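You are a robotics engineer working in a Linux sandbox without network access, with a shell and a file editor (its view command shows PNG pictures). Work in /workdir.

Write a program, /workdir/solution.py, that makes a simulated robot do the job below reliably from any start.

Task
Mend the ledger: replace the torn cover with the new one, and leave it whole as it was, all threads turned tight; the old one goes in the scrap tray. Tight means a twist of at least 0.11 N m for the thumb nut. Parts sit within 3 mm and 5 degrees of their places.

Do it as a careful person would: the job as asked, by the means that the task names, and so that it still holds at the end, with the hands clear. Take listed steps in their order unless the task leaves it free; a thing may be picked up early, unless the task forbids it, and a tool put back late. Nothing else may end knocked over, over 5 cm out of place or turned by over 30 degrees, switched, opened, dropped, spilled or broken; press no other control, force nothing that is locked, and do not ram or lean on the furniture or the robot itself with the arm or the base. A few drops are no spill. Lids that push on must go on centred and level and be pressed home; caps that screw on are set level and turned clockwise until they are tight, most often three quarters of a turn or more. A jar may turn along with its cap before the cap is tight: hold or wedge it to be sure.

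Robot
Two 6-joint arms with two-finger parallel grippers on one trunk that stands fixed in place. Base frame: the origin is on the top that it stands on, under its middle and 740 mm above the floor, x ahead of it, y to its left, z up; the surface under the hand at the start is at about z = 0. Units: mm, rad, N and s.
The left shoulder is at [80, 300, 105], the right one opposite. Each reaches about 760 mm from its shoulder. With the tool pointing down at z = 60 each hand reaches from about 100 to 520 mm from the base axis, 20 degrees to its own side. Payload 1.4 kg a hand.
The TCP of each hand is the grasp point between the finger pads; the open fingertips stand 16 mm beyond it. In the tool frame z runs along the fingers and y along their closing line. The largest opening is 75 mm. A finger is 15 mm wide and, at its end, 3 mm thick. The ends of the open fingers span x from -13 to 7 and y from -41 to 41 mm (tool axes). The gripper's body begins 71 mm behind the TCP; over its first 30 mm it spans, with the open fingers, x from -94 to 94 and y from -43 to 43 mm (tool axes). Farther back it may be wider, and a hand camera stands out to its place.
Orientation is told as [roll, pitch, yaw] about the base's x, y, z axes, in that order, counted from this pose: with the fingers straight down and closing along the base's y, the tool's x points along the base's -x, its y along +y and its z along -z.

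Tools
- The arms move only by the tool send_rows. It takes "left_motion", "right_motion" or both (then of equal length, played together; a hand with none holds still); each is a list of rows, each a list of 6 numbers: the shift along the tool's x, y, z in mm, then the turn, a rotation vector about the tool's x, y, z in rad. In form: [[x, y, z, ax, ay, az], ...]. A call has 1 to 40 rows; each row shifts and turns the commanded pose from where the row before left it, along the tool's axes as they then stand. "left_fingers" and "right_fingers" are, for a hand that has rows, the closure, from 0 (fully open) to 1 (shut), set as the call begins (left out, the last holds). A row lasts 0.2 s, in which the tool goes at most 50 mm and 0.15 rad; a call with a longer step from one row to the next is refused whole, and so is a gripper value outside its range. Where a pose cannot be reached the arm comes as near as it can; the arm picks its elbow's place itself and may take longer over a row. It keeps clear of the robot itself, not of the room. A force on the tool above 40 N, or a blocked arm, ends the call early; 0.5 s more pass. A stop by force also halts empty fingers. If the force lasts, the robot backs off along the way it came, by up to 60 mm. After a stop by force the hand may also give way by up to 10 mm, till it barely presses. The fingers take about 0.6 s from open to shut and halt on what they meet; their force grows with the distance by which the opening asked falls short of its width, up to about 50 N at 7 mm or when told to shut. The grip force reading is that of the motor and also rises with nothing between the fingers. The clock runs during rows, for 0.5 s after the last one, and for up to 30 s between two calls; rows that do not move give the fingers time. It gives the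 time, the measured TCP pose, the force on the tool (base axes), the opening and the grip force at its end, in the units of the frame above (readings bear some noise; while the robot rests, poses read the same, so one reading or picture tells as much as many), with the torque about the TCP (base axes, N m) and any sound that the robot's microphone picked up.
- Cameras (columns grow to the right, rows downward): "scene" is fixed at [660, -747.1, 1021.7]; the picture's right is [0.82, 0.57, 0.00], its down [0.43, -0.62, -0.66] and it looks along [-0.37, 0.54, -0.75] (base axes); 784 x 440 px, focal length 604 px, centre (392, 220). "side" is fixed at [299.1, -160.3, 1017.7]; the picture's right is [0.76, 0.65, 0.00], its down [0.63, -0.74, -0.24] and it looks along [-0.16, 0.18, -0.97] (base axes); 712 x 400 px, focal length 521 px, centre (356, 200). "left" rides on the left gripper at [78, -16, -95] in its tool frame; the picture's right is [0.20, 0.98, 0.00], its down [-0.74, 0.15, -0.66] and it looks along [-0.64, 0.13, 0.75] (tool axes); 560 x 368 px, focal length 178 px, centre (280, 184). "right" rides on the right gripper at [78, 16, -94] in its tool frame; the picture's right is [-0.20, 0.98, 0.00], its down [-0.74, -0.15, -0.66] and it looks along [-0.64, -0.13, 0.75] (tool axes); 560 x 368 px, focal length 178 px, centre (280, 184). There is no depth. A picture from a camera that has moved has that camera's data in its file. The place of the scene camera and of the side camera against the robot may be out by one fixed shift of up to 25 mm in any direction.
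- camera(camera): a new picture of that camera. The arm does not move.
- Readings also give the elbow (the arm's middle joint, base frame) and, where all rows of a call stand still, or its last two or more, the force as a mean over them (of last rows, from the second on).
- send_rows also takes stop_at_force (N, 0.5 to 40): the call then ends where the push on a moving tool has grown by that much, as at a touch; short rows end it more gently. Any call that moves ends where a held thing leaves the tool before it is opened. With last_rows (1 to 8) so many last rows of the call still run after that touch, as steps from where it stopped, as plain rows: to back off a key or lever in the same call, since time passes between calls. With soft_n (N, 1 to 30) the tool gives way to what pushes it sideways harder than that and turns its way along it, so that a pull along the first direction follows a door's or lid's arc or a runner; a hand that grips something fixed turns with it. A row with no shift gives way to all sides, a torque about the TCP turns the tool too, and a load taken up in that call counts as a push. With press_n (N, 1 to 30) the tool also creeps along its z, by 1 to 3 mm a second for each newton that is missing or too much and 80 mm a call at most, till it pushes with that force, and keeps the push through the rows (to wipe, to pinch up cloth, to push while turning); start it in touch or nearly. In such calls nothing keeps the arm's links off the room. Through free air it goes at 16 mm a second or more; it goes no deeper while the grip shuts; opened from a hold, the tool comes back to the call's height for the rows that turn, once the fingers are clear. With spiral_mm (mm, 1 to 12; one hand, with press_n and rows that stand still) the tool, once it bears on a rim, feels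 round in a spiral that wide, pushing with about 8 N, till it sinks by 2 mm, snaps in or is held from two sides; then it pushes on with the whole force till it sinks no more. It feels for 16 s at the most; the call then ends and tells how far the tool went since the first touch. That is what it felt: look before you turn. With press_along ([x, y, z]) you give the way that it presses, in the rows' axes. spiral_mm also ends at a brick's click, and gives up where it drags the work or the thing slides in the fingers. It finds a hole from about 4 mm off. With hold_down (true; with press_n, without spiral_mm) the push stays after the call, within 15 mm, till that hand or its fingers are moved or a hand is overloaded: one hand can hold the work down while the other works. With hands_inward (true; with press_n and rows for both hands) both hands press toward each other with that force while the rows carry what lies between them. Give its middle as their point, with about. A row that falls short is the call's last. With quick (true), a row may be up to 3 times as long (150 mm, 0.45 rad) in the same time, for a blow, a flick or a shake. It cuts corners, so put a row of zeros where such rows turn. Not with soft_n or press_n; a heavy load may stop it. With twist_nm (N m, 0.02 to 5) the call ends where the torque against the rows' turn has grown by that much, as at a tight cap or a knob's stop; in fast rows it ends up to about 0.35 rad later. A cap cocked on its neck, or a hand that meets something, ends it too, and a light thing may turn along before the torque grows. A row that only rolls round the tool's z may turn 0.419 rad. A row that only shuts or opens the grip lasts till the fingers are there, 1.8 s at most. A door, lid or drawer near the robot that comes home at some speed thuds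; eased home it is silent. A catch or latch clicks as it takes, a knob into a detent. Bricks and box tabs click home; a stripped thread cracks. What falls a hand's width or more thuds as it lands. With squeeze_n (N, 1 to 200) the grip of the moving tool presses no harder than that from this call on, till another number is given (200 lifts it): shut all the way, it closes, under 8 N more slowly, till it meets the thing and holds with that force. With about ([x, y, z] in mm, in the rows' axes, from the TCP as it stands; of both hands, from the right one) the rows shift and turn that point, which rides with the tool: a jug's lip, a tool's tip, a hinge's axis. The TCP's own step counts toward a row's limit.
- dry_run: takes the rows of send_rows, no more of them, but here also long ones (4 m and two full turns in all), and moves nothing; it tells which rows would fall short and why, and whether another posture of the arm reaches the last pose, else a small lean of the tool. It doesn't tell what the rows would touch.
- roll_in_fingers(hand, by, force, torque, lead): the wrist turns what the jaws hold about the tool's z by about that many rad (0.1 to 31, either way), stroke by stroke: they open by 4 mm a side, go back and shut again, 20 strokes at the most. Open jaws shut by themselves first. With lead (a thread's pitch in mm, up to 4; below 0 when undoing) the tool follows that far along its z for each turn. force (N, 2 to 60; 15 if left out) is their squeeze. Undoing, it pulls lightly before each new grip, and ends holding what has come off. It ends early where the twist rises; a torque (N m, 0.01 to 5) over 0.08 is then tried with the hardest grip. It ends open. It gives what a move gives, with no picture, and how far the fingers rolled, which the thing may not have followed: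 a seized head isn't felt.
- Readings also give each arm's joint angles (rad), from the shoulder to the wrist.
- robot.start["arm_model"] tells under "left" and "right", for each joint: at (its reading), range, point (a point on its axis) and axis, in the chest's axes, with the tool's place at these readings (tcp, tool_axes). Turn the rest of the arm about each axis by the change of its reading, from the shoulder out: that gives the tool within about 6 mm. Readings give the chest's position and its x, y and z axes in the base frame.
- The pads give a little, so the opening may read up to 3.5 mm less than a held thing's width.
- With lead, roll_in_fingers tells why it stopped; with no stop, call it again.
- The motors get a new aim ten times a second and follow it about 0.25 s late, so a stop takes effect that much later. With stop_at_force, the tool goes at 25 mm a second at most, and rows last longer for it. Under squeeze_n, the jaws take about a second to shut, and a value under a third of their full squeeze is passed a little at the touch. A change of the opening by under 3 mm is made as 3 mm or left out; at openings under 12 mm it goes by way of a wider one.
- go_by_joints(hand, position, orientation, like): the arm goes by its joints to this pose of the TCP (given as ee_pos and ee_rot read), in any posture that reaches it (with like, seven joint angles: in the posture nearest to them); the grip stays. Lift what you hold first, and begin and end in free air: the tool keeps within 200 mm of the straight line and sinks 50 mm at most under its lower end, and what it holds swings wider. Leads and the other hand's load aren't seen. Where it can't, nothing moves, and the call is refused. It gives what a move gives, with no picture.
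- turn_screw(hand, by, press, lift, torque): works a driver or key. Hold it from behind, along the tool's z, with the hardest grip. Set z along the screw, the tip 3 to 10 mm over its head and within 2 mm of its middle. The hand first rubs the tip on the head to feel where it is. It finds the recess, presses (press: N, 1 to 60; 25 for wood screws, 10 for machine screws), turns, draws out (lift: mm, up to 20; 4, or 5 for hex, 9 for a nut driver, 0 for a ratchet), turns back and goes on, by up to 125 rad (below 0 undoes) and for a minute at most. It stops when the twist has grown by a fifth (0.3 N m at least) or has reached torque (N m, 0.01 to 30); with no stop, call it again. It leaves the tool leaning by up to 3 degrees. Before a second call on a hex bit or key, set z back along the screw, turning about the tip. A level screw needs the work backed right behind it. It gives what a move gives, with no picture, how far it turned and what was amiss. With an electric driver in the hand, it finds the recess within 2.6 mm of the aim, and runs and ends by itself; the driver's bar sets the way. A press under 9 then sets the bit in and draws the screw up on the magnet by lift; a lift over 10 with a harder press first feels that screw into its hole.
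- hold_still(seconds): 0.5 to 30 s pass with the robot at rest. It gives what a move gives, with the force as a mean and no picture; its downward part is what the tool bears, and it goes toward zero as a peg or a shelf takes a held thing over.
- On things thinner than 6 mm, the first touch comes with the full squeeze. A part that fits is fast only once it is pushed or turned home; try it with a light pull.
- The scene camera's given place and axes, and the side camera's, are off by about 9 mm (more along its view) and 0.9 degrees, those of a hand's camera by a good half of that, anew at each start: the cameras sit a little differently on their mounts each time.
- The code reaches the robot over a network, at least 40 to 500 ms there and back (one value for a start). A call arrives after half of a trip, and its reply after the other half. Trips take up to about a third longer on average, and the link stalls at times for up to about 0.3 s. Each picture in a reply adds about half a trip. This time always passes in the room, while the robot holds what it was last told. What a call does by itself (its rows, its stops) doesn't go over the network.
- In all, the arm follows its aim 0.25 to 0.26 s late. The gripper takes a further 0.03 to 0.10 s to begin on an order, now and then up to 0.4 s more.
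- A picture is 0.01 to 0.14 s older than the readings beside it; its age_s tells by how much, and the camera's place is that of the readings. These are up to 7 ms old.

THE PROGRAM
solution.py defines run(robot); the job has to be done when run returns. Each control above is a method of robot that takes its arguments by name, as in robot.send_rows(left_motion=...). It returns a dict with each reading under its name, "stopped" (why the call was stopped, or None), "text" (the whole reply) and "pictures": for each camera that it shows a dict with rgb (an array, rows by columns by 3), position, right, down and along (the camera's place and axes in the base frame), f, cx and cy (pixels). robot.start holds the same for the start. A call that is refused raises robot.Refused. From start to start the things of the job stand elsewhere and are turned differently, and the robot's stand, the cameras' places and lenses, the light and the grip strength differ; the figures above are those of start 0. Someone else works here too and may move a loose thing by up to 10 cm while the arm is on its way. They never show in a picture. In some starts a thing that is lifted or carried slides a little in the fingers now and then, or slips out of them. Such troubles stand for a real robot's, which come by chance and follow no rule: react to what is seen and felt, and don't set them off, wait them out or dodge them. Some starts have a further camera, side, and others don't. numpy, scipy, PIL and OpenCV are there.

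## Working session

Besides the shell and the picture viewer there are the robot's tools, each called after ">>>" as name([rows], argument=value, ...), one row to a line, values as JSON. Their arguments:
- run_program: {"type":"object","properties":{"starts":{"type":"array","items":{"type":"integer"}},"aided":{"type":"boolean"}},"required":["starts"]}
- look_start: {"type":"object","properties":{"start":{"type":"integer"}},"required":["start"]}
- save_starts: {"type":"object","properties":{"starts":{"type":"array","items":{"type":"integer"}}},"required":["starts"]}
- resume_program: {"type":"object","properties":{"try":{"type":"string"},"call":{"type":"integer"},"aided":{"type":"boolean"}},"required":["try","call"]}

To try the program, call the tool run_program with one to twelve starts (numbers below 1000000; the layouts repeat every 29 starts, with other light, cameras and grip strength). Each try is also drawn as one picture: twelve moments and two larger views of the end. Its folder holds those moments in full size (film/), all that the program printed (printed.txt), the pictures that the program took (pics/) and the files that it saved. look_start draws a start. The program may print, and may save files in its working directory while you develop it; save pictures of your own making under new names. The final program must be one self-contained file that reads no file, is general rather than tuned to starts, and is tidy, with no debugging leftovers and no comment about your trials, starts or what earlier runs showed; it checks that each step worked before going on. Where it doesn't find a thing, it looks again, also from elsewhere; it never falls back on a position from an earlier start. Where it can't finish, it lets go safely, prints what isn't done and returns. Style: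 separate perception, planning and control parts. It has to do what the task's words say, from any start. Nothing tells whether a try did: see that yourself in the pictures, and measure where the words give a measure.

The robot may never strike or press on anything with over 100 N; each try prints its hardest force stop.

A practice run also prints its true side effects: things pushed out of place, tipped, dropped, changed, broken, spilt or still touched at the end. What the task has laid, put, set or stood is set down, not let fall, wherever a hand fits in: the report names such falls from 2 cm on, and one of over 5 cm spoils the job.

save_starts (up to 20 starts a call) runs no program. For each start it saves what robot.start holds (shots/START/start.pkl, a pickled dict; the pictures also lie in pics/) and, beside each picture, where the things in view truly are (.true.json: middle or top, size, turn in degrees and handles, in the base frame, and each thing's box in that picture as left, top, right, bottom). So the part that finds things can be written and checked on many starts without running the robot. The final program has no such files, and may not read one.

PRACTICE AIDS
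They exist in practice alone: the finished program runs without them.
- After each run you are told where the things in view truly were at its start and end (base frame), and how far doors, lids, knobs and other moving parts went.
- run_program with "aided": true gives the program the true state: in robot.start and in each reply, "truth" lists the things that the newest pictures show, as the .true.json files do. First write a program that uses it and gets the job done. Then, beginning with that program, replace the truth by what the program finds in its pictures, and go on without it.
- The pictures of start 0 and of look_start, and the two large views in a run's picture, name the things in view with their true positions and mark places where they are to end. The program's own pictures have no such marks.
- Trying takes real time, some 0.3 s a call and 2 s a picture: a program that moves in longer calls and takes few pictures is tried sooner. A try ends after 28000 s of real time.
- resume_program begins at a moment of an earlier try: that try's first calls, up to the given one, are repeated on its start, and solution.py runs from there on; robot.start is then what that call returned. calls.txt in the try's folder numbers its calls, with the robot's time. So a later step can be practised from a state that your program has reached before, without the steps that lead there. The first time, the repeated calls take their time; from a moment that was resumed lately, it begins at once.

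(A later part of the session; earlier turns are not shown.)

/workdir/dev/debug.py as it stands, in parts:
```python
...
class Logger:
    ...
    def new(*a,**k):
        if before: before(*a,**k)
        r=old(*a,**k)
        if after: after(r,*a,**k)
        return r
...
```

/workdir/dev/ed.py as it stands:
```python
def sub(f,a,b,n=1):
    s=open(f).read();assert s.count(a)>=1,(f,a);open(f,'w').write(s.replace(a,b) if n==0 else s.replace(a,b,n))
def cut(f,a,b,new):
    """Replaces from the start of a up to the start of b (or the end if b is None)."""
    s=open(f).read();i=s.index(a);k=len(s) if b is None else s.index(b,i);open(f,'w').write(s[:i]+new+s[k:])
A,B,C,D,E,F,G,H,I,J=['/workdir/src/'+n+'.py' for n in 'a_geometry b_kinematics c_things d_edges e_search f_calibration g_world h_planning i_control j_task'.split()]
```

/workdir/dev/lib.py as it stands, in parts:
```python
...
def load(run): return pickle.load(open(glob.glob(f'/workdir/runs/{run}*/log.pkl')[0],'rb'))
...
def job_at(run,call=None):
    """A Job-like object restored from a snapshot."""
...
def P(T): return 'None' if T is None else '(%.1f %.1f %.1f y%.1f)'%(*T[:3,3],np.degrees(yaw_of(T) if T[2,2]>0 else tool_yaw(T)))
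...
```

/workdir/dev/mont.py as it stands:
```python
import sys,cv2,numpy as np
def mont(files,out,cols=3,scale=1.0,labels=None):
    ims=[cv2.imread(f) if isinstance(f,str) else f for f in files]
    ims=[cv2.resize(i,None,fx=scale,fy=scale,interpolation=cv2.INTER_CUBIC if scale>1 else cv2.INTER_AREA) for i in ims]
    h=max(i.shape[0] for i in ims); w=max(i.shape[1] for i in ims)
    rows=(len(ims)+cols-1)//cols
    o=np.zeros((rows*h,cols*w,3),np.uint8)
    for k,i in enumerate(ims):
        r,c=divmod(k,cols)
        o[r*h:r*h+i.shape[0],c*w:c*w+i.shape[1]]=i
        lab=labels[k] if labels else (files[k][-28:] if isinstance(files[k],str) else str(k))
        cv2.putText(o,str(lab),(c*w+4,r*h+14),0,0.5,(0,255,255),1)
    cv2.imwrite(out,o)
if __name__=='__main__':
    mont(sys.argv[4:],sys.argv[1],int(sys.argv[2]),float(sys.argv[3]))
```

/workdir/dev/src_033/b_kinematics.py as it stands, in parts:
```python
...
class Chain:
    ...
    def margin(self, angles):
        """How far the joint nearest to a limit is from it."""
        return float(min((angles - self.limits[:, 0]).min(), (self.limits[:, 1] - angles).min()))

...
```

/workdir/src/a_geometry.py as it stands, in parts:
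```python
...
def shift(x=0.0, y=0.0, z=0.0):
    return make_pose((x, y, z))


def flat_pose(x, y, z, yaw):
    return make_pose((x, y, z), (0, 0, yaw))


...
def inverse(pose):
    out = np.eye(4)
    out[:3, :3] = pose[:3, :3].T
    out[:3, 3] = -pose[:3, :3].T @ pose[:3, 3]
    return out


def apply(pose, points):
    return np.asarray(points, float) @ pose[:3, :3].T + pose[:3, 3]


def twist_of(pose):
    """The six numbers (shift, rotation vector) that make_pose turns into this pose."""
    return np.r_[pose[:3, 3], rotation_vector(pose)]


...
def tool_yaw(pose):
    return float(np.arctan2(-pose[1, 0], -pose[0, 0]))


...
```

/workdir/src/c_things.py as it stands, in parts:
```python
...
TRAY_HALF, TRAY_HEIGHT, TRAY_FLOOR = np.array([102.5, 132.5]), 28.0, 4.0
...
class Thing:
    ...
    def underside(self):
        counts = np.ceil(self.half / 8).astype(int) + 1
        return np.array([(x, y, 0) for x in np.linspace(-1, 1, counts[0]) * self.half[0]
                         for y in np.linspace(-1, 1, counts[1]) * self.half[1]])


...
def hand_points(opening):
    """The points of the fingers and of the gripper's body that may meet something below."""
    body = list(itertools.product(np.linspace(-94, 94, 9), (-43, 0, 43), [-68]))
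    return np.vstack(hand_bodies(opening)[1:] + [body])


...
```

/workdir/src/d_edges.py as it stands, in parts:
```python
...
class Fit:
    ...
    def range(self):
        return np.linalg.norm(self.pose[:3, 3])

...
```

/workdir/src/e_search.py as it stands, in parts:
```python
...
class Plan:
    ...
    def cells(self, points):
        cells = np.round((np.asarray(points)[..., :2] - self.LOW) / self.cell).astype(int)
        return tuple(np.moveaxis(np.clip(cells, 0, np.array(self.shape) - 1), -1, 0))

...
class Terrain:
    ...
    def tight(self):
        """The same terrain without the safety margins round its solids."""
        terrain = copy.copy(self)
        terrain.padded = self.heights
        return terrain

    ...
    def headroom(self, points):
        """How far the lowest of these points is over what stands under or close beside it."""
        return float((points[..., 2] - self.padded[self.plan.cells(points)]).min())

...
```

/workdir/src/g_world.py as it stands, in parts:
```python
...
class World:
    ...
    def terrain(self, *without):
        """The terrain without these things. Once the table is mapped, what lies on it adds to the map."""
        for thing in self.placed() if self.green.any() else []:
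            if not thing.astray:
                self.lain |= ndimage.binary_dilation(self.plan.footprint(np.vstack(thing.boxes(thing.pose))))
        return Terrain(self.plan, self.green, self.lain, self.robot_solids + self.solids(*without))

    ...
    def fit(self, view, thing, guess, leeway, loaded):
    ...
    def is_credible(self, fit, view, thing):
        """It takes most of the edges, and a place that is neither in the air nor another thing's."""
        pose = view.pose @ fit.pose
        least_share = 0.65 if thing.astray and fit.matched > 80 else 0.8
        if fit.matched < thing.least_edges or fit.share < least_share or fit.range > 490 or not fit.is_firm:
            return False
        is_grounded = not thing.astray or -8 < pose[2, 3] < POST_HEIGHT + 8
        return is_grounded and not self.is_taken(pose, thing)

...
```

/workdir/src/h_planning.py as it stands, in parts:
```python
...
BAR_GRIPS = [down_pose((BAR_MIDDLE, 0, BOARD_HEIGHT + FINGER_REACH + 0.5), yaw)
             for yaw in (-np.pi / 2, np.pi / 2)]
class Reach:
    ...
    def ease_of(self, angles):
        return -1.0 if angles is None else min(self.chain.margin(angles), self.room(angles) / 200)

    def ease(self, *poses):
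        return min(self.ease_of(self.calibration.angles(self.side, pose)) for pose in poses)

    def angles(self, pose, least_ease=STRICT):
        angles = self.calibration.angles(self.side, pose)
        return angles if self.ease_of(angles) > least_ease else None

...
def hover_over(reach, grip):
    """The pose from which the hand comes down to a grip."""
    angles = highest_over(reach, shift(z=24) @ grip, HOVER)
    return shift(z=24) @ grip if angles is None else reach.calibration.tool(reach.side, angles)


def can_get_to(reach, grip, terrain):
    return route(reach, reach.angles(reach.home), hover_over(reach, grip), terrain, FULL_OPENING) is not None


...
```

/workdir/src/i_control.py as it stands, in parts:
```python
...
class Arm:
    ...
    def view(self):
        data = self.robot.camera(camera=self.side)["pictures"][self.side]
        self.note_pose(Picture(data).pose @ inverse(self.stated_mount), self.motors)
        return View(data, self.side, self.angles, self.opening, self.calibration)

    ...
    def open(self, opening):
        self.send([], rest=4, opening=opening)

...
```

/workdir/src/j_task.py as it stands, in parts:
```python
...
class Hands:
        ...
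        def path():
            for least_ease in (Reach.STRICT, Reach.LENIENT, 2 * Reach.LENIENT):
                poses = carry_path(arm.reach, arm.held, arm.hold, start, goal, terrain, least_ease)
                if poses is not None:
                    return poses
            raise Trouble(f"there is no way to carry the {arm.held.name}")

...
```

```bash
cd /workdir && cat src/a_geometry.py src/b_kinematics.py src/e_search.py src/f_calibration.py
```

```text
import copy
import itertools
from collections import Counter
from dataclasses import dataclass
from functools import cached_property

import cv2
import numpy as np
from scipy import ndimage
from scipy.spatial.transform import Rotation


# =====================================================================================
# Geometry. Poses are 4 x 4 matrices, lengths are in mm, angles in rad.
# =====================================================================================

POINT_DOWN = np.diag([-1.0, 1.0, -1.0, 1.0])


def rotation(vector):
    return cv2.Rodrigues(np.asarray(vector, float))[0]


def rotation_vector(matrix):
    return Rotation.from_matrix(matrix[:3, :3]).as_rotvec()


def make_pose(position=(0, 0, 0), turn=(0, 0, 0)):
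    pose = np.eye(4)
    pose[:3, :3] = rotation(turn)
    pose[:3, 3] = position
    return pose


def shift(x=0.0, y=0.0, z=0.0):
    return make_pose((x, y, z))


def flat_pose(x, y, z, yaw):
    return make_pose((x, y, z), (0, 0, yaw))


def down_pose(position, yaw):
    """A tool pose with the fingers straight down; at yaw 0 they close along the base's y."""
    return make_pose(position, (0, 0, yaw)) @ POINT_DOWN


def inverse(pose):
    out = np.eye(4)
    out[:3, :3] = pose[:3, :3].T
    out[:3, 3] = -pose[:3, :3].T @ pose[:3, 3]
    return out


def apply(pose, points):
    return np.asarray(points, float) @ pose[:3, :3].T + pose[:3, 3]


def twist_of(pose):
    """The six numbers (shift, rotation vector) that make_pose turns into this pose."""
    return np.r_[pose[:3, 3], rotation_vector(pose)]


def flattened(pose, z):
    return flat_pose(pose[0, 3], pose[1, 3], z, yaw_of(pose))


def distance(first, second):
    return float(np.linalg.norm(first[:3, 3] - second[:3, 3]))


def yaw_of(pose):
    return float(np.arctan2(pose[1, 0], pose[0, 0]))


def tool_yaw(pose):
    return float(np.arctan2(-pose[1, 0], -pose[0, 0]))


def wrap(angle):
    return (angle + np.pi) % (2 * np.pi) - np.pi


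def heading(angle):
    return np.array([np.cos(angle), np.sin(angle), 0.0])


def blend(first, second, share):
    """The pose that lies this share of the way from the first to the second."""
    step = twist_of(inverse(first) @ second) * share
    return first @ make_pose(step[:3], step[3:])


def adjoint(pose):
    """Carries a small twist from the pose's own axes into those that the pose is given in."""
    out = np.zeros((6, 6))
    out[:3, :3] = out[3:, 3:] = pose[:3, :3]
    out[:3, 3:] = np.cross(pose[:3, 3], pose[:3, :3].T).T
    return out


# =====================================================================================
# Kinematics
# =====================================================================================

class Chain:
    """The six joints of one arm as the robot describes them."""

    JOINTS = [0, 1, 3, 4, 5, 6]

    def __init__(self, start, side):
        model = start["arm_model"][side]
        chest = np.array(start["chest position"], float)
        self.zero = np.array(model["at"])[self.JOINTS]
        self.limits = np.array(model["range"])[self.JOINTS]
        self.points = np.array(model["point"])[self.JOINTS] + chest
        axes = np.array(model["axis"])[self.JOINTS]
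        self.axes = axes / np.linalg.norm(axes, axis=1, keepdims=True)
        turn = Rotation.from_matrix(np.array(model["tool_axes"]).T).as_rotvec()
        self.tool = make_pose(np.array(model["tcp"]) + chest, turn)
        self.foot = self.points[0] * [1, 1, 0]

    def links(self, angles):
        """The tool's pose, each joint's axis and a point on each axis."""
        turn, offset = np.eye(3), np.zeros(3)
        axes, points = np.empty((6, 3)), np.empty((6, 3))
        for i, change in enumerate(angles - self.zero):
            axes[i] = turn @ self.axes[i]
            points[i] = turn @ self.points[i] + offset
            turn = turn @ rotation(self.axes[i] * change)
            offset = points[i] - turn @ self.points[i]
        pose = np.eye(4)
        pose[:3, :3], pose[:3, 3] = turn, offset
        return pose @ self.tool, axes, points

    def forward(self, angles):
        return self.links(angles)[0]

    def first_guess(self, pose):
        """Joint angles that turn the arm, in its starting posture, toward this pose."""
        foot_to_wrist = apply(pose, WRIST_IN_TOOL) - self.foot
        now = apply(self.tool, WRIST_IN_TOOL) - self.foot
        swing = wrap(np.arctan2(foot_to_wrist[1], foot_to_wrist[0]) - np.arctan2(now[1], now[0]))
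        roll = wrap(tool_yaw(pose) - tool_yaw(self.tool) - swing)
        guess = self.zero.copy()
        guess[0] += swing * self.axes[0, 2]
        guess[5] = wrap(guess[5] + roll * np.sign(self.axes[5, 2]))
        return guess

    def solve(self, pose, guess=None):
        """Joint angles for a tool pose, or None. The joints' limits are not looked at."""
        angles = self.first_guess(pose) if guess is None else np.array(guess, float)
        for _ in range(20):
            now, axes, points = self.links(angles)
            turn = cv2.Rodrigues(pose[:3, :3] @ now[:3, :3].T)[0].ravel()
            error = np.r_[(pose[:3, 3] - now[:3, 3]) / 300, turn]
            if np.abs(error).max() < 3e-5:
                return angles
            jacobian = np.r_[np.cross(axes, now[:3, 3] - points).T / 300, axes.T]
            step = np.linalg.solve(jacobian.T @ jacobian + 1e-5 * np.eye(6), jacobian.T @ error)
            angles += step * min(1.0, 0.5 / np.abs(step).max())
        return None

    def margin(self, angles):
        """How far the joint nearest to a limit is from it."""
        return float(min((angles - self.limits[:, 0]).min(), (self.limits[:, 1] - angles).min()))

    def weight_torques(self, angles):
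        """Roughly what the arm's own weight asks of each joint, in N m."""
        pose, axes, points = self.links(angles)
        masses = ((1.2, (points[1] + points[2]) / 2, 2), (1.0, (points[2] + points[3]) / 2, 3),
                  (0.5, points[4], 4), (0.4, points[5], 5), (0.7, apply(pose, (-44, 0, -110)), 6))
        torques = np.zeros(6)
        for mass, centre, carriers in masses:
            lever = (centre - points[:carriers]) / 1000
            torques[:carriers] += 9.81 * mass * (axes[:carriers, 1] * lever[:, 0]
                                                 - axes[:carriers, 0] * lever[:, 1])
        return torques


WRIST_IN_TOOL = np.array([-44.0, 0.0, -165.0])


def read_pose(reply, side):
    turn = Rotation.from_euler("xyz", reply[side + "_ee_rot"]).as_rotvec()
    return make_pose(reply[side + "_ee_pos"], turn) @ POINT_DOWN


# =====================================================================================
# Perception, second part: colours on a plan of the table
# =====================================================================================

class Plan:
    """A grid over all of the table that the arms can work on; rows go with x, columns with y."""

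    LOW, HIGH = np.array([-40.0, -660.0]), np.array([640.0, 660.0])

    def __init__(self, cell):
        self.cell = cell
        axes = [np.arange(low, high, cell) for low, high in zip(self.LOW, self.HIGH)]
        self.places = np.stack(np.meshgrid(*axes, indexing="ij"), -1)
        self.shape = self.places.shape[:2]

    def cells(self, points):
        cells = np.round((np.asarray(points)[..., :2] - self.LOW) / self.cell).astype(int)
        return tuple(np.moveaxis(np.clip(cells, 0, np.array(self.shape) - 1), -1, 0))

    def footprint(self, corners):
        mask = np.zeros(self.shape, np.uint8)
        cells = ((corners[:, :2] - self.LOW) / self.cell)[:, ::-1]
        cv2.fillConvexPoly(mask, cv2.convexHull(np.round(cells * 16).astype(np.int32)), 1, shift=4)
        return mask > 0

    def tinted(self, picture, z, tints):
        """For each tint, the cells that show it if what the picture shows lies at height z."""
        points = np.concatenate([self.places, np.full((*self.shape, 1), z)], -1)
        seen = apply(inverse(picture.pose), points)
        steep = np.linalg.norm(seen, axis=-1) < 3.2 * (picture.pose[2, 3] - z)
        pixels = picture.project(seen).astype(np.float32)
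        chroma = cv2.remap(picture.chroma, pixels[..., 0], pixels[..., 1], cv2.INTER_LINEAR)
        shown = picture.shows(seen) & steep
        return [(shown & has_tint(chroma, tint)).astype(np.float32) for tint in tints]


def has_tint(chroma, tint):
    wanted, leeway = TINTS[tint]
    if tint in ("grey", "white"):
        return np.linalg.norm(chroma - wanted, axis=-1) < leeway
    ratio = (chroma[..., 0] + 1j * chroma[..., 1]) / complex(*wanted)
    return (np.abs(np.angle(ratio)) < leeway) & (np.abs(ratio) > 0.6)


def rough_places(picture, thing, level, count=2):
    """Poses at which a patch of the thing's colour and size stands out from the table."""
    is_round = thing.half[0] == thing.half[1]
    plan = Plan(2.5 if is_round else 6.0)
    own, table = plan.tinted(picture, level + thing.face, (thing.tint, "green"))
    reach = int(np.linalg.norm(thing.half) / plan.cell) + 6
    offsets = np.moveaxis(np.mgrid[-reach:reach + 1, -reach:reach + 1], 0, -1) * plan.cell
    yaws = np.radians([0] if is_round else range(0, 180, 9))
    scores = []
    for yaw in yaws:
        beyond = (np.abs(offsets @ rotation((0, 0, yaw))[:2, :2]) - thing.half).max(-1) / plan.cell
        inside, around = beyond <= 0, (beyond > 1) & (beyond <= 4)
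        inside, around = (inside / inside.sum(), around / around.sum())
        scores.append(cv2.filter2D(own, -1, inside - around, borderType=cv2.BORDER_CONSTANT)
                      + cv2.filter2D(table, -1, around / 3 - inside, borderType=cv2.BORDER_CONSTANT))
    best, best_yaw = np.max(scores, axis=0), yaws[np.argmax(scores, axis=0)]
    poses = []
    for _ in range(count):
        cell = np.unravel_index(best.argmax(), best.shape)
        if best[cell] < (0.55 if is_round else 0.25):
            break
        poses.append(flat_pose(*plan.places[cell], level, best_yaw[cell]))
        best[np.linalg.norm(plan.places - plan.places[cell], axis=-1) < 1.2 * thing.half[0] + 8] = 0
    return poses


class Terrain:
    """Heights on the table. What is neither bare table nor a known thing counts as tall."""

    TALL = 118.0

    def __init__(self, plan, green, lain, solids):
        """green: the cells seen as bare table; lain: those that a known thing covers or has covered."""
        self.plan, self.solids, self.top = plan, solids, np.zeros(plan.shape, bool)
        table = green | ndimage.binary_dilation(lain)
        if green.any():
            patches, _ = ndimage.label(table)
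            self.top = plan.footprint(plan.places[patches == np.bincount(patches[table]).argmax()])
        tall = ndimage.binary_opening(self.top & ~table, iterations=3)
        self.heights = np.zeros(plan.shape)
        for corners in solids:
            cells = plan.footprint(corners)
            self.heights[cells] = np.maximum(self.heights[cells], corners[:, 2].max())
        self.padded = ndimage.grey_dilation(self.heights, size=(5, 5))
        self.padded[ndimage.binary_dilation(tall, iterations=4) & ~lain] = self.TALL
        self.heights[ndimage.binary_dilation(tall, iterations=2) & ~lain] = self.TALL
        self.room = ndimage.distance_transform_edt(self.top & (self.heights == 0)) * plan.cell

    def tight(self):
        """The same terrain without the safety margins round its solids."""
        terrain = copy.copy(self)
        terrain.padded = self.heights
        return terrain

    def cleared(self, faces, least_height):
        """The same terrain with nothing of this height on these faces, each given by points on it."""
        terrain = copy.copy(self)
        within = ndimage.binary_dilation(sum(map(self.plan.footprint, faces)))
        terrain.padded = np.where(within & (self.padded > least_height), 0, self.padded)
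        return terrain

    def is_open(self, point):
        """Whether a thing of the job could lie at this point."""
        cell = self.plan.cells(point)
        return bool(self.top[cell] and self.heights[cell] < self.TALL)

    def headroom(self, points):
        """How far the lowest of these points is over what stands under or close beside it."""
        return float((points[..., 2] - self.padded[self.plan.cells(points)]).min())

    def clearance(self, points):
        """How far these points are from the side of any known solid that reaches up to them."""
        return min(side_gaps(box, points[points[:, 2] < box[:, 2].max()]).min(initial=np.inf)
                   for box in self.solids)

    def elbow_room(self, points):
        """How far these points are from anything that is not bare table."""
        return float(self.room[self.plan.cells(points)].min())


# =====================================================================================
# Perception, third part: learning from the pictures where the hands truly are
# =====================================================================================

class Calibration:
    """Fits each arm's joint offsets, sag, camera mount and footing to all sightings so far.

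    A sighting is of the hand's own fingers or of a landmark: a thing that lies flat at a known
    height and has not moved since it was first seen.
    """

    SAG = np.radians([0.0, 0.1, 0.25, 0.85, 0.85, 0.0])     # a joint's usual give per N m
    SPREAD = np.r_[[0.035] * 6, np.radians([1e-3, 0.15, 0.15, 0.3, 0.3, 1e-3]),
                   (2.8, 2.8, 6.0), [0.005] * 3, (14.0, 4.0, 2.0), (0.005, 0.012, 1e-4)]
    COUNT = len(SPREAD)
    PLAY = 0.0012                                           # what no fit explains, a joint

    def __init__(self, start, chains):
        self.chains = chains
        self.values = {side: np.zeros(self.COUNT) for side in chains}
        self.mounts = {}
        for side in chains:
            mount = inverse(read_pose(start, side)) @ Picture(start["pictures"][side]).pose
            mount[:3, 3] = (77.8, -16.15 if side == "left" else 16.15, -94.9)
            self.mounts[side] = mount
        self.landmarks, self.sightings = [], []
        self.covariance = {side: np.diag(self.SPREAD ** 2) for side in chains}

    def bend(self, side, angles):
        """True less read joint angles."""
        values = self.values[side]
        return values[:6] + (self.SAG + values[6:12]) * self.chains[side].weight_torques(angles)

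    def footing(self, side):
        """From the arm's own frame to the true one."""
        foot, values = self.chains[side].foot, self.values[side]
        return make_pose(foot + values[18:21], values[21:24]) @ make_pose(-foot)

    def tool(self, side, angles):
        return self.footing(side) @ self.chains[side].forward(angles + self.bend(side, angles))

    def angles(self, side, tool, guess=None):
        """The joint angles that are read when the tool truly has this pose, or None."""
        angles = self.chains[side].solve(inverse(self.footing(side)) @ tool, guess)
        return None if angles is None else angles - self.bend(side, angles)

    def mount(self, side):
        values = self.values[side]
        return self.mounts[side] @ make_pose(values[12:15], values[15:18])

    def slopes(self, side, angles, pose):
        """How a thing seen at this pose shifts, in its own axes, with each of an arm's values."""
        chain = self.chains[side]
        tool, axes, points = chain.links(angles + self.bend(side, angles))
        to_thing = inverse(pose) @ self.footing(side)
        joints = adjoint(to_thing) @ np.r_[np.cross(points, axes).T, axes.T]
        return np.c_[joints, joints * chain.weight_torques(angles),
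                     adjoint(to_thing @ tool @ self.mount(side)),
                     adjoint(to_thing @ make_pose(chain.foot))]

    def doubt(self, side, angles, pose):
        """How far a thing seen at this pose may truly be off, as a twist in its axes."""
        slopes = self.slopes(side, angles, pose)
        variance = np.diag(slopes @ self.covariance[side] @ slopes.T)
        return np.sqrt(variance + (slopes[:, :6] ** 2).sum(1) * self.PLAY ** 2)

    def new_landmark(self, pose):
        self.landmarks.append(pose.copy())
        return len(self.landmarks) - 1

    def has_seen(self, side, landmark):
        return any((sighting[0], sighting[-1]) == (side, landmark) for sighting in self.sightings)

    @property
    def oddness(self):
        return sum(((values / self.SPREAD) ** 2).sum() for values in self.values.values())

    def add(self, side, angles, fit, landmark=None):
        """Takes a sighting in, unless only most unlikely values would explain it."""
        noise = 0.3 * np.linalg.inv(fit.weight + np.diag([1e-3] * 3 + [50.0] * 3))
        noise += np.diag([0.15 ** 2] * 3 + [0.001 ** 2] * 3)
        if landmark is not None:
            joints = self.slopes(side, angles, self.landmarks[landmark])[:, :6]
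            noise += joints @ joints.T * self.PLAY ** 2
        whiten = np.linalg.inv(np.linalg.cholesky(noise))
        oddness, before = self.oddness, copy.deepcopy((self.values, self.landmarks, self.covariance))
        self.sightings.append((side, angles, fit.free_pose, whiten, landmark))
        for _ in range(4 if len(self.sightings) < 16 else 2):
            self.improve()
        if self.oddness > oddness + 35:
            self.sightings.pop()
            self.values, self.landmarks, self.covariance = before

    def improve(self):
        """One Gauss-Newton step, in which sightings that disagree with the rest count less."""
        columns = {side: slice(self.COUNT * k, self.COUNT * (k + 1))
                   for k, side in enumerate(self.chains)}
        size = 2 * self.COUNT + 3 * len(self.landmarks)
        weight, pull = np.eye(size) * 1e-6, np.zeros(size)
        for side, own in columns.items():
            weight[own, own] = np.diag(self.SPREAD ** -2)
            pull[own] = -self.values[side] / self.SPREAD ** 2
        misses, slopes = zip(*(self.linearise(sighting, columns, size) for sighting in self.sightings))
        misses, slopes = np.array(misses), np.array(slopes)
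        trust = np.ones(len(misses))
        for _ in range(4):
            total = weight + np.einsum("k,kij,kil->jl", trust, slopes, slopes, optimize=True)
            step = np.linalg.solve(total, pull - np.einsum("k,kij,ki->j", trust, slopes, misses))
            trust = 1 / (1 + ((misses + slopes @ step) ** 2).sum(1) / 25)
        covariance = np.linalg.inv(total)
        for side, own in columns.items():
            self.values[side] += step[own]
            self.covariance[side] = covariance[own, own]
        for k, (x, y, yaw) in enumerate(step[2 * self.COUNT:].reshape(-1, 3)):
            self.landmarks[k] = self.landmarks[k] @ flat_pose(x, y, 0, yaw)

    def linearise(self, sighting, columns, size):
        side, angles, seen, whiten, landmark = sighting
        slopes = np.zeros((6, size))
        if landmark is None:
            miss = twist_of(self.mount(side) @ seen)
            slopes[:, columns[side]][:, 12:18] = adjoint(self.mount(side))
        else:
            pose = self.landmarks[landmark]
            miss = twist_of(inverse(pose) @ self.tool(side, angles) @ self.mount(side) @ seen)
            slopes[:, columns[side]] = self.slopes(side, angles, pose)
            slopes[[0, 1, 5], 2 * self.COUNT + 3 * landmark + np.arange(3)] = -1
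        return whiten @ miss, whiten @ slopes
```

```bash
cd /workdir/dev && python show.py 042_start139 165 176 150 && grep -E "STEP|!!|sight" ../runs/042_start139/trace.txt | sed -n 1,200p | awk '$1>=140 && $1<=190' | cut -c1-220
```

```text
141 sight l thumb nut True  (359.7 81.9 0.0 y-36.3 t0.0) 23/1.00 <361 81 0 y95 t0> <270 101 0 y103 t0>
141 STEP scrap_torn_cover at call 141
145 sight l scrap tray True  (254.7 245.9 0.0 y89.6 t0.0) 69/1.00 <255 245 0 y90 t0>
148 sight l torn cover True  (191.6 -8.6 27.0 y70.1 t0.0) 138/0.91 <192 -10 27 y70 t0>
150 sight l torn cover True  (191.9 -8.7 27.0 y70.2 t0.0) 118/0.83 118/0.83 19/0.22 22/0.16 24/0.18 49/0.64 49/0.64 17/0.18 32/0.31 <192 -10 27 y70 t0>
158 sight l scrap tray True  (254.7 246.1 0.0 y89.7 t0.0) 24/1.00 <255 245 0 y90 t0>
165 sight l torn cover False   111/0.77 111/0.77 111/0.77 24/0.16 28/0.23 
165 !! trouble the torn cover does not lie as it was put
166 STEP scrap_torn_cover at call 166
169 sight l torn cover False   93/0.64 47/0.32 28/0.34 27/0.19 35/0.24 57/0.27 74/0.35 40/0.18 54/0.24 
171 sight l torn cover True  (255.4 245.4 -3.6 y88.2 t3.7) 137/0.78 138/0.78 138/0.78 63/0.39 57/0.36 <255 241 4 y90 t0>
171 STEP scrap_torn_cover at call 171
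173 sight l scrap tray True  (254.4 245.7 0.0 y89.6 t0.0) 66/1.00 <255 245 0 y90 t0>
176 sight l torn cover True  (255.0 241.8 4.0 y89.7 t0.3) 111/0.79 21/0.20 27/0.21 23/0.24 28/0.30 <255 241 4 y90 t0>
179 sight l torn cover True  (255.2 241.5 4.2 y89.6 t0.6) 110/0.79 20/0.21 26/0.25 20/0.22 19/0.25 <255 241 4 y90 t0>
190 sight l scrap tray True  (254.4 245.7 0.0 y89.6 t0.0) 23/1.00 <255 245 0 y90 t0>
```

View /workdir/view/m.png

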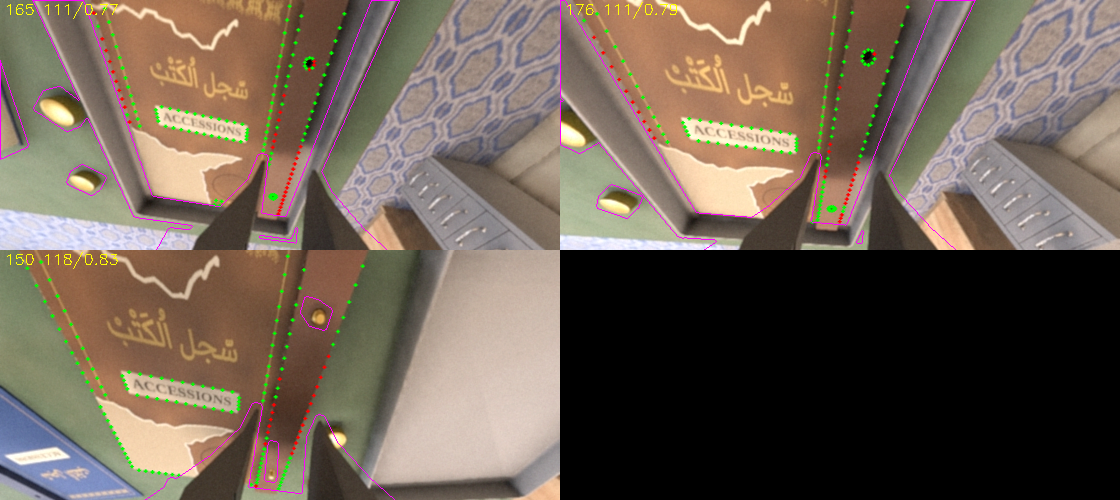

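```bash
cd /workdir/dev && ls ../runs | tail -50 | tr '\n' ' '; du -sh ../runs; cat > q40.py <<'E'
from lib import *
import collections,os
rows=[]
for d in sorted(glob.glob('/workdir/runs/03[5-9]_*')+glob.glob('/workdir/runs/04*_*')):
    if not os.path.exists(d+'/fits.pkl'): continue
    F=pickle.load(open(d+'/fits.pkl','rb'))
    by=collections.defaultdict(list)
    for f in F:
        n=len(f['edges']['points'])
        if n>150: by[(f['call'],n)].append(f)
    for (c,n),fs in by.items():
        b=max(fs,key=lambda f:f['matched']*f['share']**2)
        for f in fs:
            t=twist_of(inverse(b['pose'])@f['pose'])
            off=np.linalg.norm(t[:2])>3 or abs(t[5])>0.04
            rows.append((d[-12:],c,n,f['matched'],f['share'],off,f is b,b['matched'],b['share'],round(float(np.linalg.norm(t[:2]))),round(float(np.degrees(t[5])))))
pickle.dump(rows,open('q40.pkl','wb'))
w=[r for r in rows if r[5] and r[8]>0.8]
print(len(rows),len(w))
for r in sorted(w,key=lambda r:-r[3]*r[4]**2)[:30]: print(r[0],r[1],r[2],'%d/%.2f'%r[3:5],'best %d/%.2f'%r[7:9],r[9:])
print('best with low share')
for r in sorted([r for r in rows if r[6] and 0.6<r[4]<0.82 and r[3]>50],key=lambda r:r[4]): print(r[0],r[1],r[2],'%d/%.2f'%r[3:5],end=' | ')
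E
python q40.py
```

```text
036_start41 036_start42 036_start43 036_start44 036_start45 036_start46 036_start47 036_start48 036_start49 036_start50 036_start51 037_start52 037_start53 037_start54 037_start55 037_start56 037_start57 037_start58 037_start59 037_start60 037_start61 037_start62 037_start63 038_start56 039_start56 040_start56 041_start100 041_start108 041_start109 041_start110 041_start114 041_start88 041_start89 041_start90 041_start91 041_start92 041_start93 041_start96 042_start116 042_start119 042_start120 042_start123 042_start128 042_start131 042_start134 042_start135 042_start136 042_start137 042_start139 042_start143 9.6G	../runs
4759 583
/037_start63 13 280 183/0.90 best 252/1.00 (27, 180)
/041_start89 4 280 175/0.92 best 194/0.90 (26, -180)
/037_start60 4 280 170/0.90 best 190/0.91 (26, -180)
042_start116 4 280 149/0.93 best 181/0.88 (27, 180)
042_start116 4 280 149/0.93 best 181/0.88 (27, 180)
/037_start52 4 280 131/0.97 best 166/0.93 (27, 180)
041_start110 4 280 129/0.98 best 174/0.98 (27, 180)
041_start108 4 280 161/0.87 best 210/0.96 (27, -180)
042_start137 4 280 161/0.87 best 213/0.98 (27, -180)
/037_start58 4 280 140/0.93 best 168/0.89 (27, 180)
/037_start53 13 280 114/0.98 best 168/0.99 (26, 180)
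042_start123 4 280 136/0.84 best 168/0.83 (27, 180)
042_start123 4 280 135/0.84 best 168/0.83 (27, 180)
/037_start62 4 280 125/0.86 best 149/0.93 (27, -180)
/041_start91 4 280 133/0.83 best 161/0.89 (27, -180)
042_start139 4 280 134/0.83 best 190/0.88 (27, 180)
042_start139 4 280 134/0.83 best 190/0.88 (27, 180)
/036_start50 4 280 135/0.82 best 209/0.97 (27, -180)
/038_start56 15 280 149/0.76 best 201/1.00 (9, 0)
042_start120 4 280 123/0.84 best 156/0.92 (27, -180)
042_start120 4 280 123/0.84 best 156/0.92 (27, -180)
/036_start50 19 300 118/0.80 best 150/0.98 (24, 2)
042_start128 15 300 121/0.77 best 181/0.99 (26, -180)
042_start120 21 300 98/0.84 best 122/0.80 (24, -178)
/036_start50 19 300 118/0.76 best 150/0.98 (27, 180)
/036_start40 4 280 105/0.80 best 135/0.85 (26, 180)
/037_start60 10 280 108/0.77 best 98/0.86 (27, -180)
/037_start52 19 280 93/0.82 best 101/0.86 (26, -180)
042_start128 13 280 105/0.73 best 146/1.00 (27, -180)
042_start116 13 280 71/0.88 best 140/1.00 (27, 180)
best with low share
/037_start58 2 300 52/0.60 | /037_start62 10 280 54/0.61 | /037_start63 6 300 89/0.61 | 042_start139 282 235 80/0.62 | /036_start40 13 300 67/0.62 | 042_start120 13 300 95/0.62 | /036_start50 13 300 66/0.62 | /036_start45 13 300 59/0.63 | 042_start139 169 235 93/0.64 | /037_start56 4 300 68/0.65 | 041_start114 4 300 68/0.65 | 042_start119 19 280 89/0.65 | 042_start135 159 235 69/0.65 | /037_start63 4 300 114/0.66 | /036_start48 2 300 68/0.66 | /036_start40 19 280 108/0.67 | /037_start61 10 280 52/0.67 | 042_start116 172 235 77/0.67 | /036_start41 10 280 55/0.67 | /041_start92 4 280 73/0.68 | /036_start45 157 235 78/0.68 | /037_start63 19 280 68/0.69 | /037_start62 152 235 75/0.69 | /037_start56 4 280 98/0.70 | 041_start108 15 300 95/0.72 | 042_start139 10 280 63/0.72 | /041_start91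 152 235 79/0.72 | 041_start114 4 280 96/0.73 | 042_start120 155 235 71/0.73 | /036_start45 154 235 85/0.74 | 042_start139 197 235 109/0.76 | 042_start139 359 235 109/0.76 | /037_start53 163 235 73/0.76 | /036_start46 4 280 124/0.76 | 042_start139 383 235 110/0.76 | /041_start93 158 235 75/0.77 | 041_start100 352 235 111/0.77 | 042_start139 292 235 108/0.77 | /036_start43 161 235 82/0.77 | /037_start52 216 280 96/0.77 | 041_start114 19 280 93/0.77 | 042_start139 257 235 121/0.77 | 042_start139 165 235 111/0.77 | 042_start139 278 235 112/0.77 | 042_start119 10 280 51/0.77 | 041_start110 6 280 55/0.77 | 042_start139 313 235 125/0.78 | /037_start58 158 235 73/0.78 | 042_start139 363 235 122/0.78 | 042_start139 368 235 112/0.78 | 042_start139 284 235 137/0.78 | 042_start139 237 235 109/0.78 | 042_start139 345 235 109/0.78 | 042_start139 226 235 113/0.78 | 042_start139 334 235 113/0.78 | 042_start139 338 235 121/0.78 | /041_start90 10 280 57/0.78 | /036_start42 4 280 76/0.78 | /037_start61 362 235 116/0.78 | /037_start63 4 280 145/0.78 | 042_start139 171 235 138/0.78 | /036_start40 154 235 80/0.78 | 042_start139 309 235 113/0.78 | /036_start46 153 235 88/0.79 | 042_start139 179 235 110/0.79 | 042_start139 201 235 122/0.79 | 042_start139 176 235 111/0.79 | 042_start139 320 235 111/0.79 | /036_start40 10 280 100/0.79 | /037_start54 178 235 89/0.79 | /041_start91 371 235 120/0.79 | 042_start135 217 280 124/0.79 | 042_start139 230 235 128/0.79 | 042_start139 253 235 113/0.79 | 042_start128 159 235 76/0.79 | /041_start88 168 235 84/0.79 | 042_start116 165 235 96/0.79 | 042_start139 208 235 112/0.79 | 042_start139 318 235 116/0.79 | 042_start139 377 235 86/0.80 | 042_start139 262 235 114/0.80 | 041_start100 4 280 71/0.80 | 042_start139 289 235 113/0.80 | 042_start139 370 235 113/0.80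 | 042_start120 21 300 122/0.80 | 042_start136 10 280 53/0.80 | 042_start123 10 280 78/0.80 | 042_start131 360 235 124/0.81 | 042_start135 219 280 124/0.81 | /036_start46 19 280 87/0.81 | 042_start137 225 280 130/0.81 | /037_start54 173 235 85/0.81 | 042_start139 343 235 119/0.81 | 042_start131 161 235 94/0.81 | /041_start90 353 235 118/0.81 | 042_start139 206 235 118/0.81 | 042_start139 264 235 114/0.81 | 042_start139 327 235 89/0.82 | 042_start116 163 235 98/0.82 | 
```

```bash
cd /workdir && python - <<'E'
import sys;sys.path.insert(0,'dev')
from ed import *
sub(G,'''        """It takes most of the edges, and a place that is neither in the air nor another thing's."""
        pose = view.pose @ fit.pose
        least_share = 0.65 if thing.astray and fit.matched > 80 else 0.8
''','''        """It takes most of the edges, and a place that is neither in the air nor another thing's."""
        pose, least_share = view.pose @ fit.pose, 0.8
        if fit.matched > 80:    # a cover's rim shows badly against anything but the table
            least_share = 0.64 if thing.astray or thing.level == TRAY_FLOOR else 0.73
''')
E
grep -vE "send|settled" runs/042_start123/trace.txt | awk '$1>=166 && $1<=235' | cut -c1-200; cat dev/plan_moved.py
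```

```text
166 sight l torn cover True  (300.8 291.5 4.0 y89.7 t0.0) 142/0.96 <304 291 4 y90 t0>
166 STEP fit_new_cover at call 166
166 == fit_new_cover t=478
166 == find t=478 ledger
166   reset [1.4 -0.3 3.5 | -0.1 0.4 0.0]
169 sight l ledger True  (345.6 47.9 0.0 y108.9 t0.0) 126/1.00 <350 47 0 y109 t0>
169 == bring_cover t=483 new cover
169 plan ('right', '90', '(170.0 -120.0 0.0 y36.0 t0.0)', False) 3.5s
172 sight r new cover True  (291.1 -220.5 0.0 y-123.9 t0.0) 199/1.00 <297 -221 0 y-124 t0>
174 sight r new cover True  (291.3 -221.4 0.0 y-123.9 t0.0) 202/1.00 <297 -221 0 y-124 t0>
176 sight r new cover True  (290.8 -221.9 0.0 y-124.1 t0.0) 222/1.00 <297 -221 0 y-124 t0>
178 sight r new cover True  (292.3 -220.9 0.0 y-124.0 t0.0) 193/0.99 <297 -221 0 y-124 t0>
180 sight r new cover True  (291.7 -220.1 0.0 y-123.9 t0.0) 183/0.99 <297 -221 0 y-124 t0>
180 plan ('right', '90', '(170.0 -120.0 0.0 y36.0 t0.0)', False) 3.7s
180 == close_in t=511 right new cover
183 sight r new cover True  (292.5 -220.6 0.0 y-123.9 t0.0) 161/0.98 <297 -221 0 y-124 t0>
185 sight r new cover True  (292.5 -220.6 0.0 y-123.8 t0.0) 132/0.95 <297 -221 0 y-124 t0>
191 == carry t=529 right
193 held new cover [-0.7 -0.2 0.3 | -0.1 -0.1 -0.0] <295 -220 8 y-124 t1>
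196 held new cover [0.0 -0.1 0.1 | 0.0 0.1 -0.1] <173 -123 8 y36 t0>
196 == set_down t=544 right 40
201 sight r new cover True  (170.7 -120.8 0.0 y35.9 t0.0) 158/0.97 <174 -121 0 y36 t0>
201 plan None 0.2s
201 == slide_cover t=551 new cover
201   reset [1.0 3.2 2.5 | -0.6 0.1 0.1]
203 == close_in t=558 left new cover
206 sight l new cover True  (172.3 -119.0 0.0 y36.0 t0.0) 182/0.99 <174 -121 0 y36 t0>
208 sight l new cover True  (172.4 -118.9 0.0 y36.1 t0.0) 162/0.99 <174 -121 0 y36 t0>
216 sight l new cover True  (171.2 -119.1 0.0 y35.9 t0.0) 154/0.99 <174 -121 0 y36 t0>
218 sight l new cover True  (171.4 -119.9 0.0 y35.9 t0.0) 144/0.99 <174 -121 0 y36 t0>
220 sight l new cover True  (171.6 -120.6 0.0 y36.0 t0.0) 138/0.98 <174 -122 0 y36 t0>
222 sight l new cover True  (171.7 -121.7 0.0 y36.0 t0.0) 147/0.99 <174 -123 0 y36 t0>
224 sight l new cover True  (171.8 -122.8 0.0 y36.0 t0.0) 148/0.97 <174 -124 0 y36 t0>
226 sight l new cover True  (172.2 -124.2 0.0 y36.1 t0.0) 152/1.00 <175 -126 0 y36 t0>
226 !! trouble the left arm does not reach [ 202. -167.   10.]
226 == clear_hands t=588
227 STEP fit_new_cover at call 227
227 == find t=589 new cover
227 !! trouble the left hand has no clear way to [280. 358. 162.]
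227 == clear_hands t=589
228 STEP fit_new_cover at call 228
228 == find t=591 new cover
228 !! trouble the left hand has no clear way to [280. 358. 162.]
228 == clear_hands t=591
229 STEP fit_new_cover at call 229
229 == find t=593 new cover
229 !! trouble the left hand has no clear way to [280. 358. 162.]
229 == clear_hands t=593
230 STEP fit_new_cover at call 230
230 == find t=595 new cover
230 !! trouble the left hand has no clear way to [280. 358. 162.]
230 == clear_hands t=595
231 STEP fit_new_cover at call 231
231 == find t=597 new cover
231 !! trouble the left hand has no clear way to [280. 358. 162.]
231 == clear_hands t=597
232 STEP fit_new_cover at call 232
232 == find t=599 new cover
232 !! trouble the left hand has no clear way to [280. 358. 162.]
232 == clear_hands t=599
233 STEP fit_new_cover at call 233
233 == find t=601 new cover
233 !! trouble the left hand has no clear way to [280. 358. 162.]
233 == clear_hands t=601
234 STEP fit_new_cover at call 234
234 == find t=603 new cover
234 !! trouble the left hand has no clear way to [280. 358. 162.]
234 == finish t=603
234 == clear_hands t=603
235 !! trouble the left hand has no clear way to [280. 358. 162.]
"""Plans the new cover's moves after random shifts."""
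from plan_all import *
def setup(s):
    w,R,front=world_for(s);rs=list(R.values())
    for post in(0,1):
        k=plan_sweep(rs,w.cover,post,w.terrain());w.note_nut(post,None);hold=shift(z=NUT_GRIP)@POINT_DOWN
        start=down_pose((*w.post_place(post)[:2],51+NUT_GRIP),k.high)@hold
        w.nuts[post].pose=nut_rest(R[k.side],w.nuts[post],hold,start,T:=w.terrain(),w.new.pose[:2,3],lambda f:next(nut_grips(R[k.side],f,T,.12),None) is not None)
    dress_cover(w.torn);w.torn.pose=w.tray.pose@shift(z=4);w.torn.level=4
    return w,rs,front
def moves(w,s,front,n):
    rng=np.random.default_rng(s);T=w.terrain(w.new);out=[];st=json.load(open(f'/workdir/shots/{s}/pics/000_scene.true.json'))['things']
    stand=[t for t in st if t['name']=='sorting stand'][0];sb=apply(true_pose(stand),box_corners((-stand['size'][0]/2,-stand['size'][1]/2,0),(stand['size'][0]/2,stand['size'][1]/2,50)))
    for _ in range(400):
        p=shift(*heading(rng.uniform(0,6.28))*rng.uniform(50,100))@w.new.pose@flat_pose(0,0,0,rng.normal(0,.03));u=apply(p,w.new.underside())
        if u[:,0].max()<front+10 and min(side_gaps(b,u).min() for b in w.solids(w.new)+[sb])>16 and min(side_gaps(b,u).min() for b in w.robot_solids)>-6: out.append(p)
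        if len(out)==n: break
    return out
def why(w,rs):
    c=w.new;T=w.terrain(c);o=''
    for r in rs:
        for g in BAR_GRIPS:
            t=c.pose@g;e=r.ease(t,shift(z=30)@t)
            if e>-.3: a=r.calibration.angles(r.side,t);o+=' %s: ease %.2f (joint %.2f) room %.0f tight %.0f get %d;'%(r.side,e,r.chain.margin(a),T.headroom(apply(t,hand_points(45))),T.tight().headroom(apply(t,hand_points(45))),can_get_to(r,t,T))
    return o
def job(s):
    w,rs,front=setup(s);out=f'{s:2d} {P(w.new.pose)}';lain=w.lain.copy()
    for p in moves(w,s,front,10):
        w.lain=lain.copy();w.new.pose=p;o='';t=time.time()
        for n in range(5):
            m=plan_cover_move(rs,w.new,[flattened(w.ledger.pose,27)],w.terrain(w.new))
            if m is None: m=plan_slide(rs,w.new,w.terrain(w.new));o+='~'
            if m is None: o+='\n      FAIL'+P(w.new.pose)+why(w,rs)+'\n     ';break
            w.new.pose=m.goal;o+=m.side[0].upper()
            if m.is_last: break
        out+=' '+o+('' if m is None or m.is_last else 'FAIL')
    return out
if __name__=='__main__':
    from multiprocessing import Pool
    with Pool(2) as Q:
        for l in Q.imap(job,[int(a) for a in sys.argv[1:]] or range(29)): print(l,flush=True)
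```

```bash
cd /workdir/dev && cat > q41.py <<'E'
from lib import *
def why(w,rs):
    c=w.new;T=w.terrain(c);o=''
    for r in rs:
        for g in BAR_GRIPS:
            t=c.pose@g;e=r.ease(t,shift(z=30)@t)
            if e>-.3: a=r.calibration.angles(r.side,t);o+='\n %s %d: ease %.3f (joint %.2f) room %.0f tight %.0f get %d; hover %s'%(r.side,np.degrees(tool_yaw(g)),e,r.chain.margin(a),T.headroom(apply(t,hand_points(46))),T.tight().headroom(apply(t,hand_points(46))),can_get_to(r,t,T),P(hover_over(r,t)))
    return o
j=job_at('042_start123',166);w=j.world
w.new.pose=flat_pose(170,-120,0,np.radians(36));print(why(w,j.reaches))
j=job_at('042_start123',227);w=j.world
for p in (flat_pose(170,-120,0,np.radians(36)),flat_pose(170.7,-120.8,0,np.radians(35.9))):
    w.new.pose=p;print(why(w,j.reaches))
T=w.terrain(w.new)
im=np.clip(T.padded*2+np.where(T.top,0,40),0,255).astype(np.uint8);im=cv2.cvtColor(im,cv2.COLOR_GRAY2BGR)
im[w.plan.cells(apply(w.new.pose,w.new.underside()))]=(255,0,0)
im[w.plan.cells(apply(w.new.pose@BAR_GRIPS[1],hand_points(46)))]=(0,0,255)
cv2.imwrite('/workdir/view/m.png',cv2.resize(im[::-1,::-1],None,fx=4,fy=4,interpolation=0))
a=j.arms['left'];print(P(a.pose),a.angles,a.reach.ease_of(a.angles))
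for z in range(0,80,10): q=j.calibration.angles('left',shift(z=z)@a.pose);print(z,q,None if q is None else a.reach.ease_of(q))
print(a.chain.limits.T)
E
python q41.py
```

```text
 left -90: ease 0.196 (joint 0.31) room 4 tight 4 get 1; hover (226.0 -79.2 82.0 y-54.0)
 right -90: ease 0.299 (joint 0.37) room 4 tight 4 get 1; hover (225.8 -79.5 81.9 y-54.0)
 right 90: ease 0.299 (joint 0.65) room 4 tight 4 get 1; hover (225.9 -79.5 81.9 y126.0)

 left -90: ease 0.198 (joint 0.31) room 4 tight 4 get 1; hover (226.0 -79.2 82.0 y-54.0)
 right -90: ease 0.298 (joint 0.37) room 4 tight 4 get 1; hover (225.8 -79.5 81.9 y-54.0)
 right 90: ease 0.298 (joint 0.66) room 4 tight 4 get 1; hover (225.9 -79.5 81.9 y126.0)

 left -90: ease 0.194 (joint 0.31) room -24 tight 4 get 1; hover (226.7 -80.1 82.0 y-54.1)
 right -90: ease 0.299 (joint 0.37) room -24 tight 4 get 1; hover (226.6 -80.4 81.9 y-54.1)
 right 90: ease 0.299 (joint 0.66) room -24 tight 4 get 1; hover (226.6 -80.4 81.9 y125.9)
(195.9 -160.1 19.2 y-114.9) [ 1.33  1.21  0.33  1.59  1.56 -0.65] -0.04951255586336534
0 [ 1.33  1.21  0.33  1.59  1.56 -0.65] -0.049779201895937986
10 None None
20 None None
30 None None
40 None None
50 None None
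60 None None
70 None None
[[-2.58 -1.54  0.03 -1.54  0.03 -2.06]
 [ 3.02  2.06  3.05  1.54  3.11  2.06]]
```

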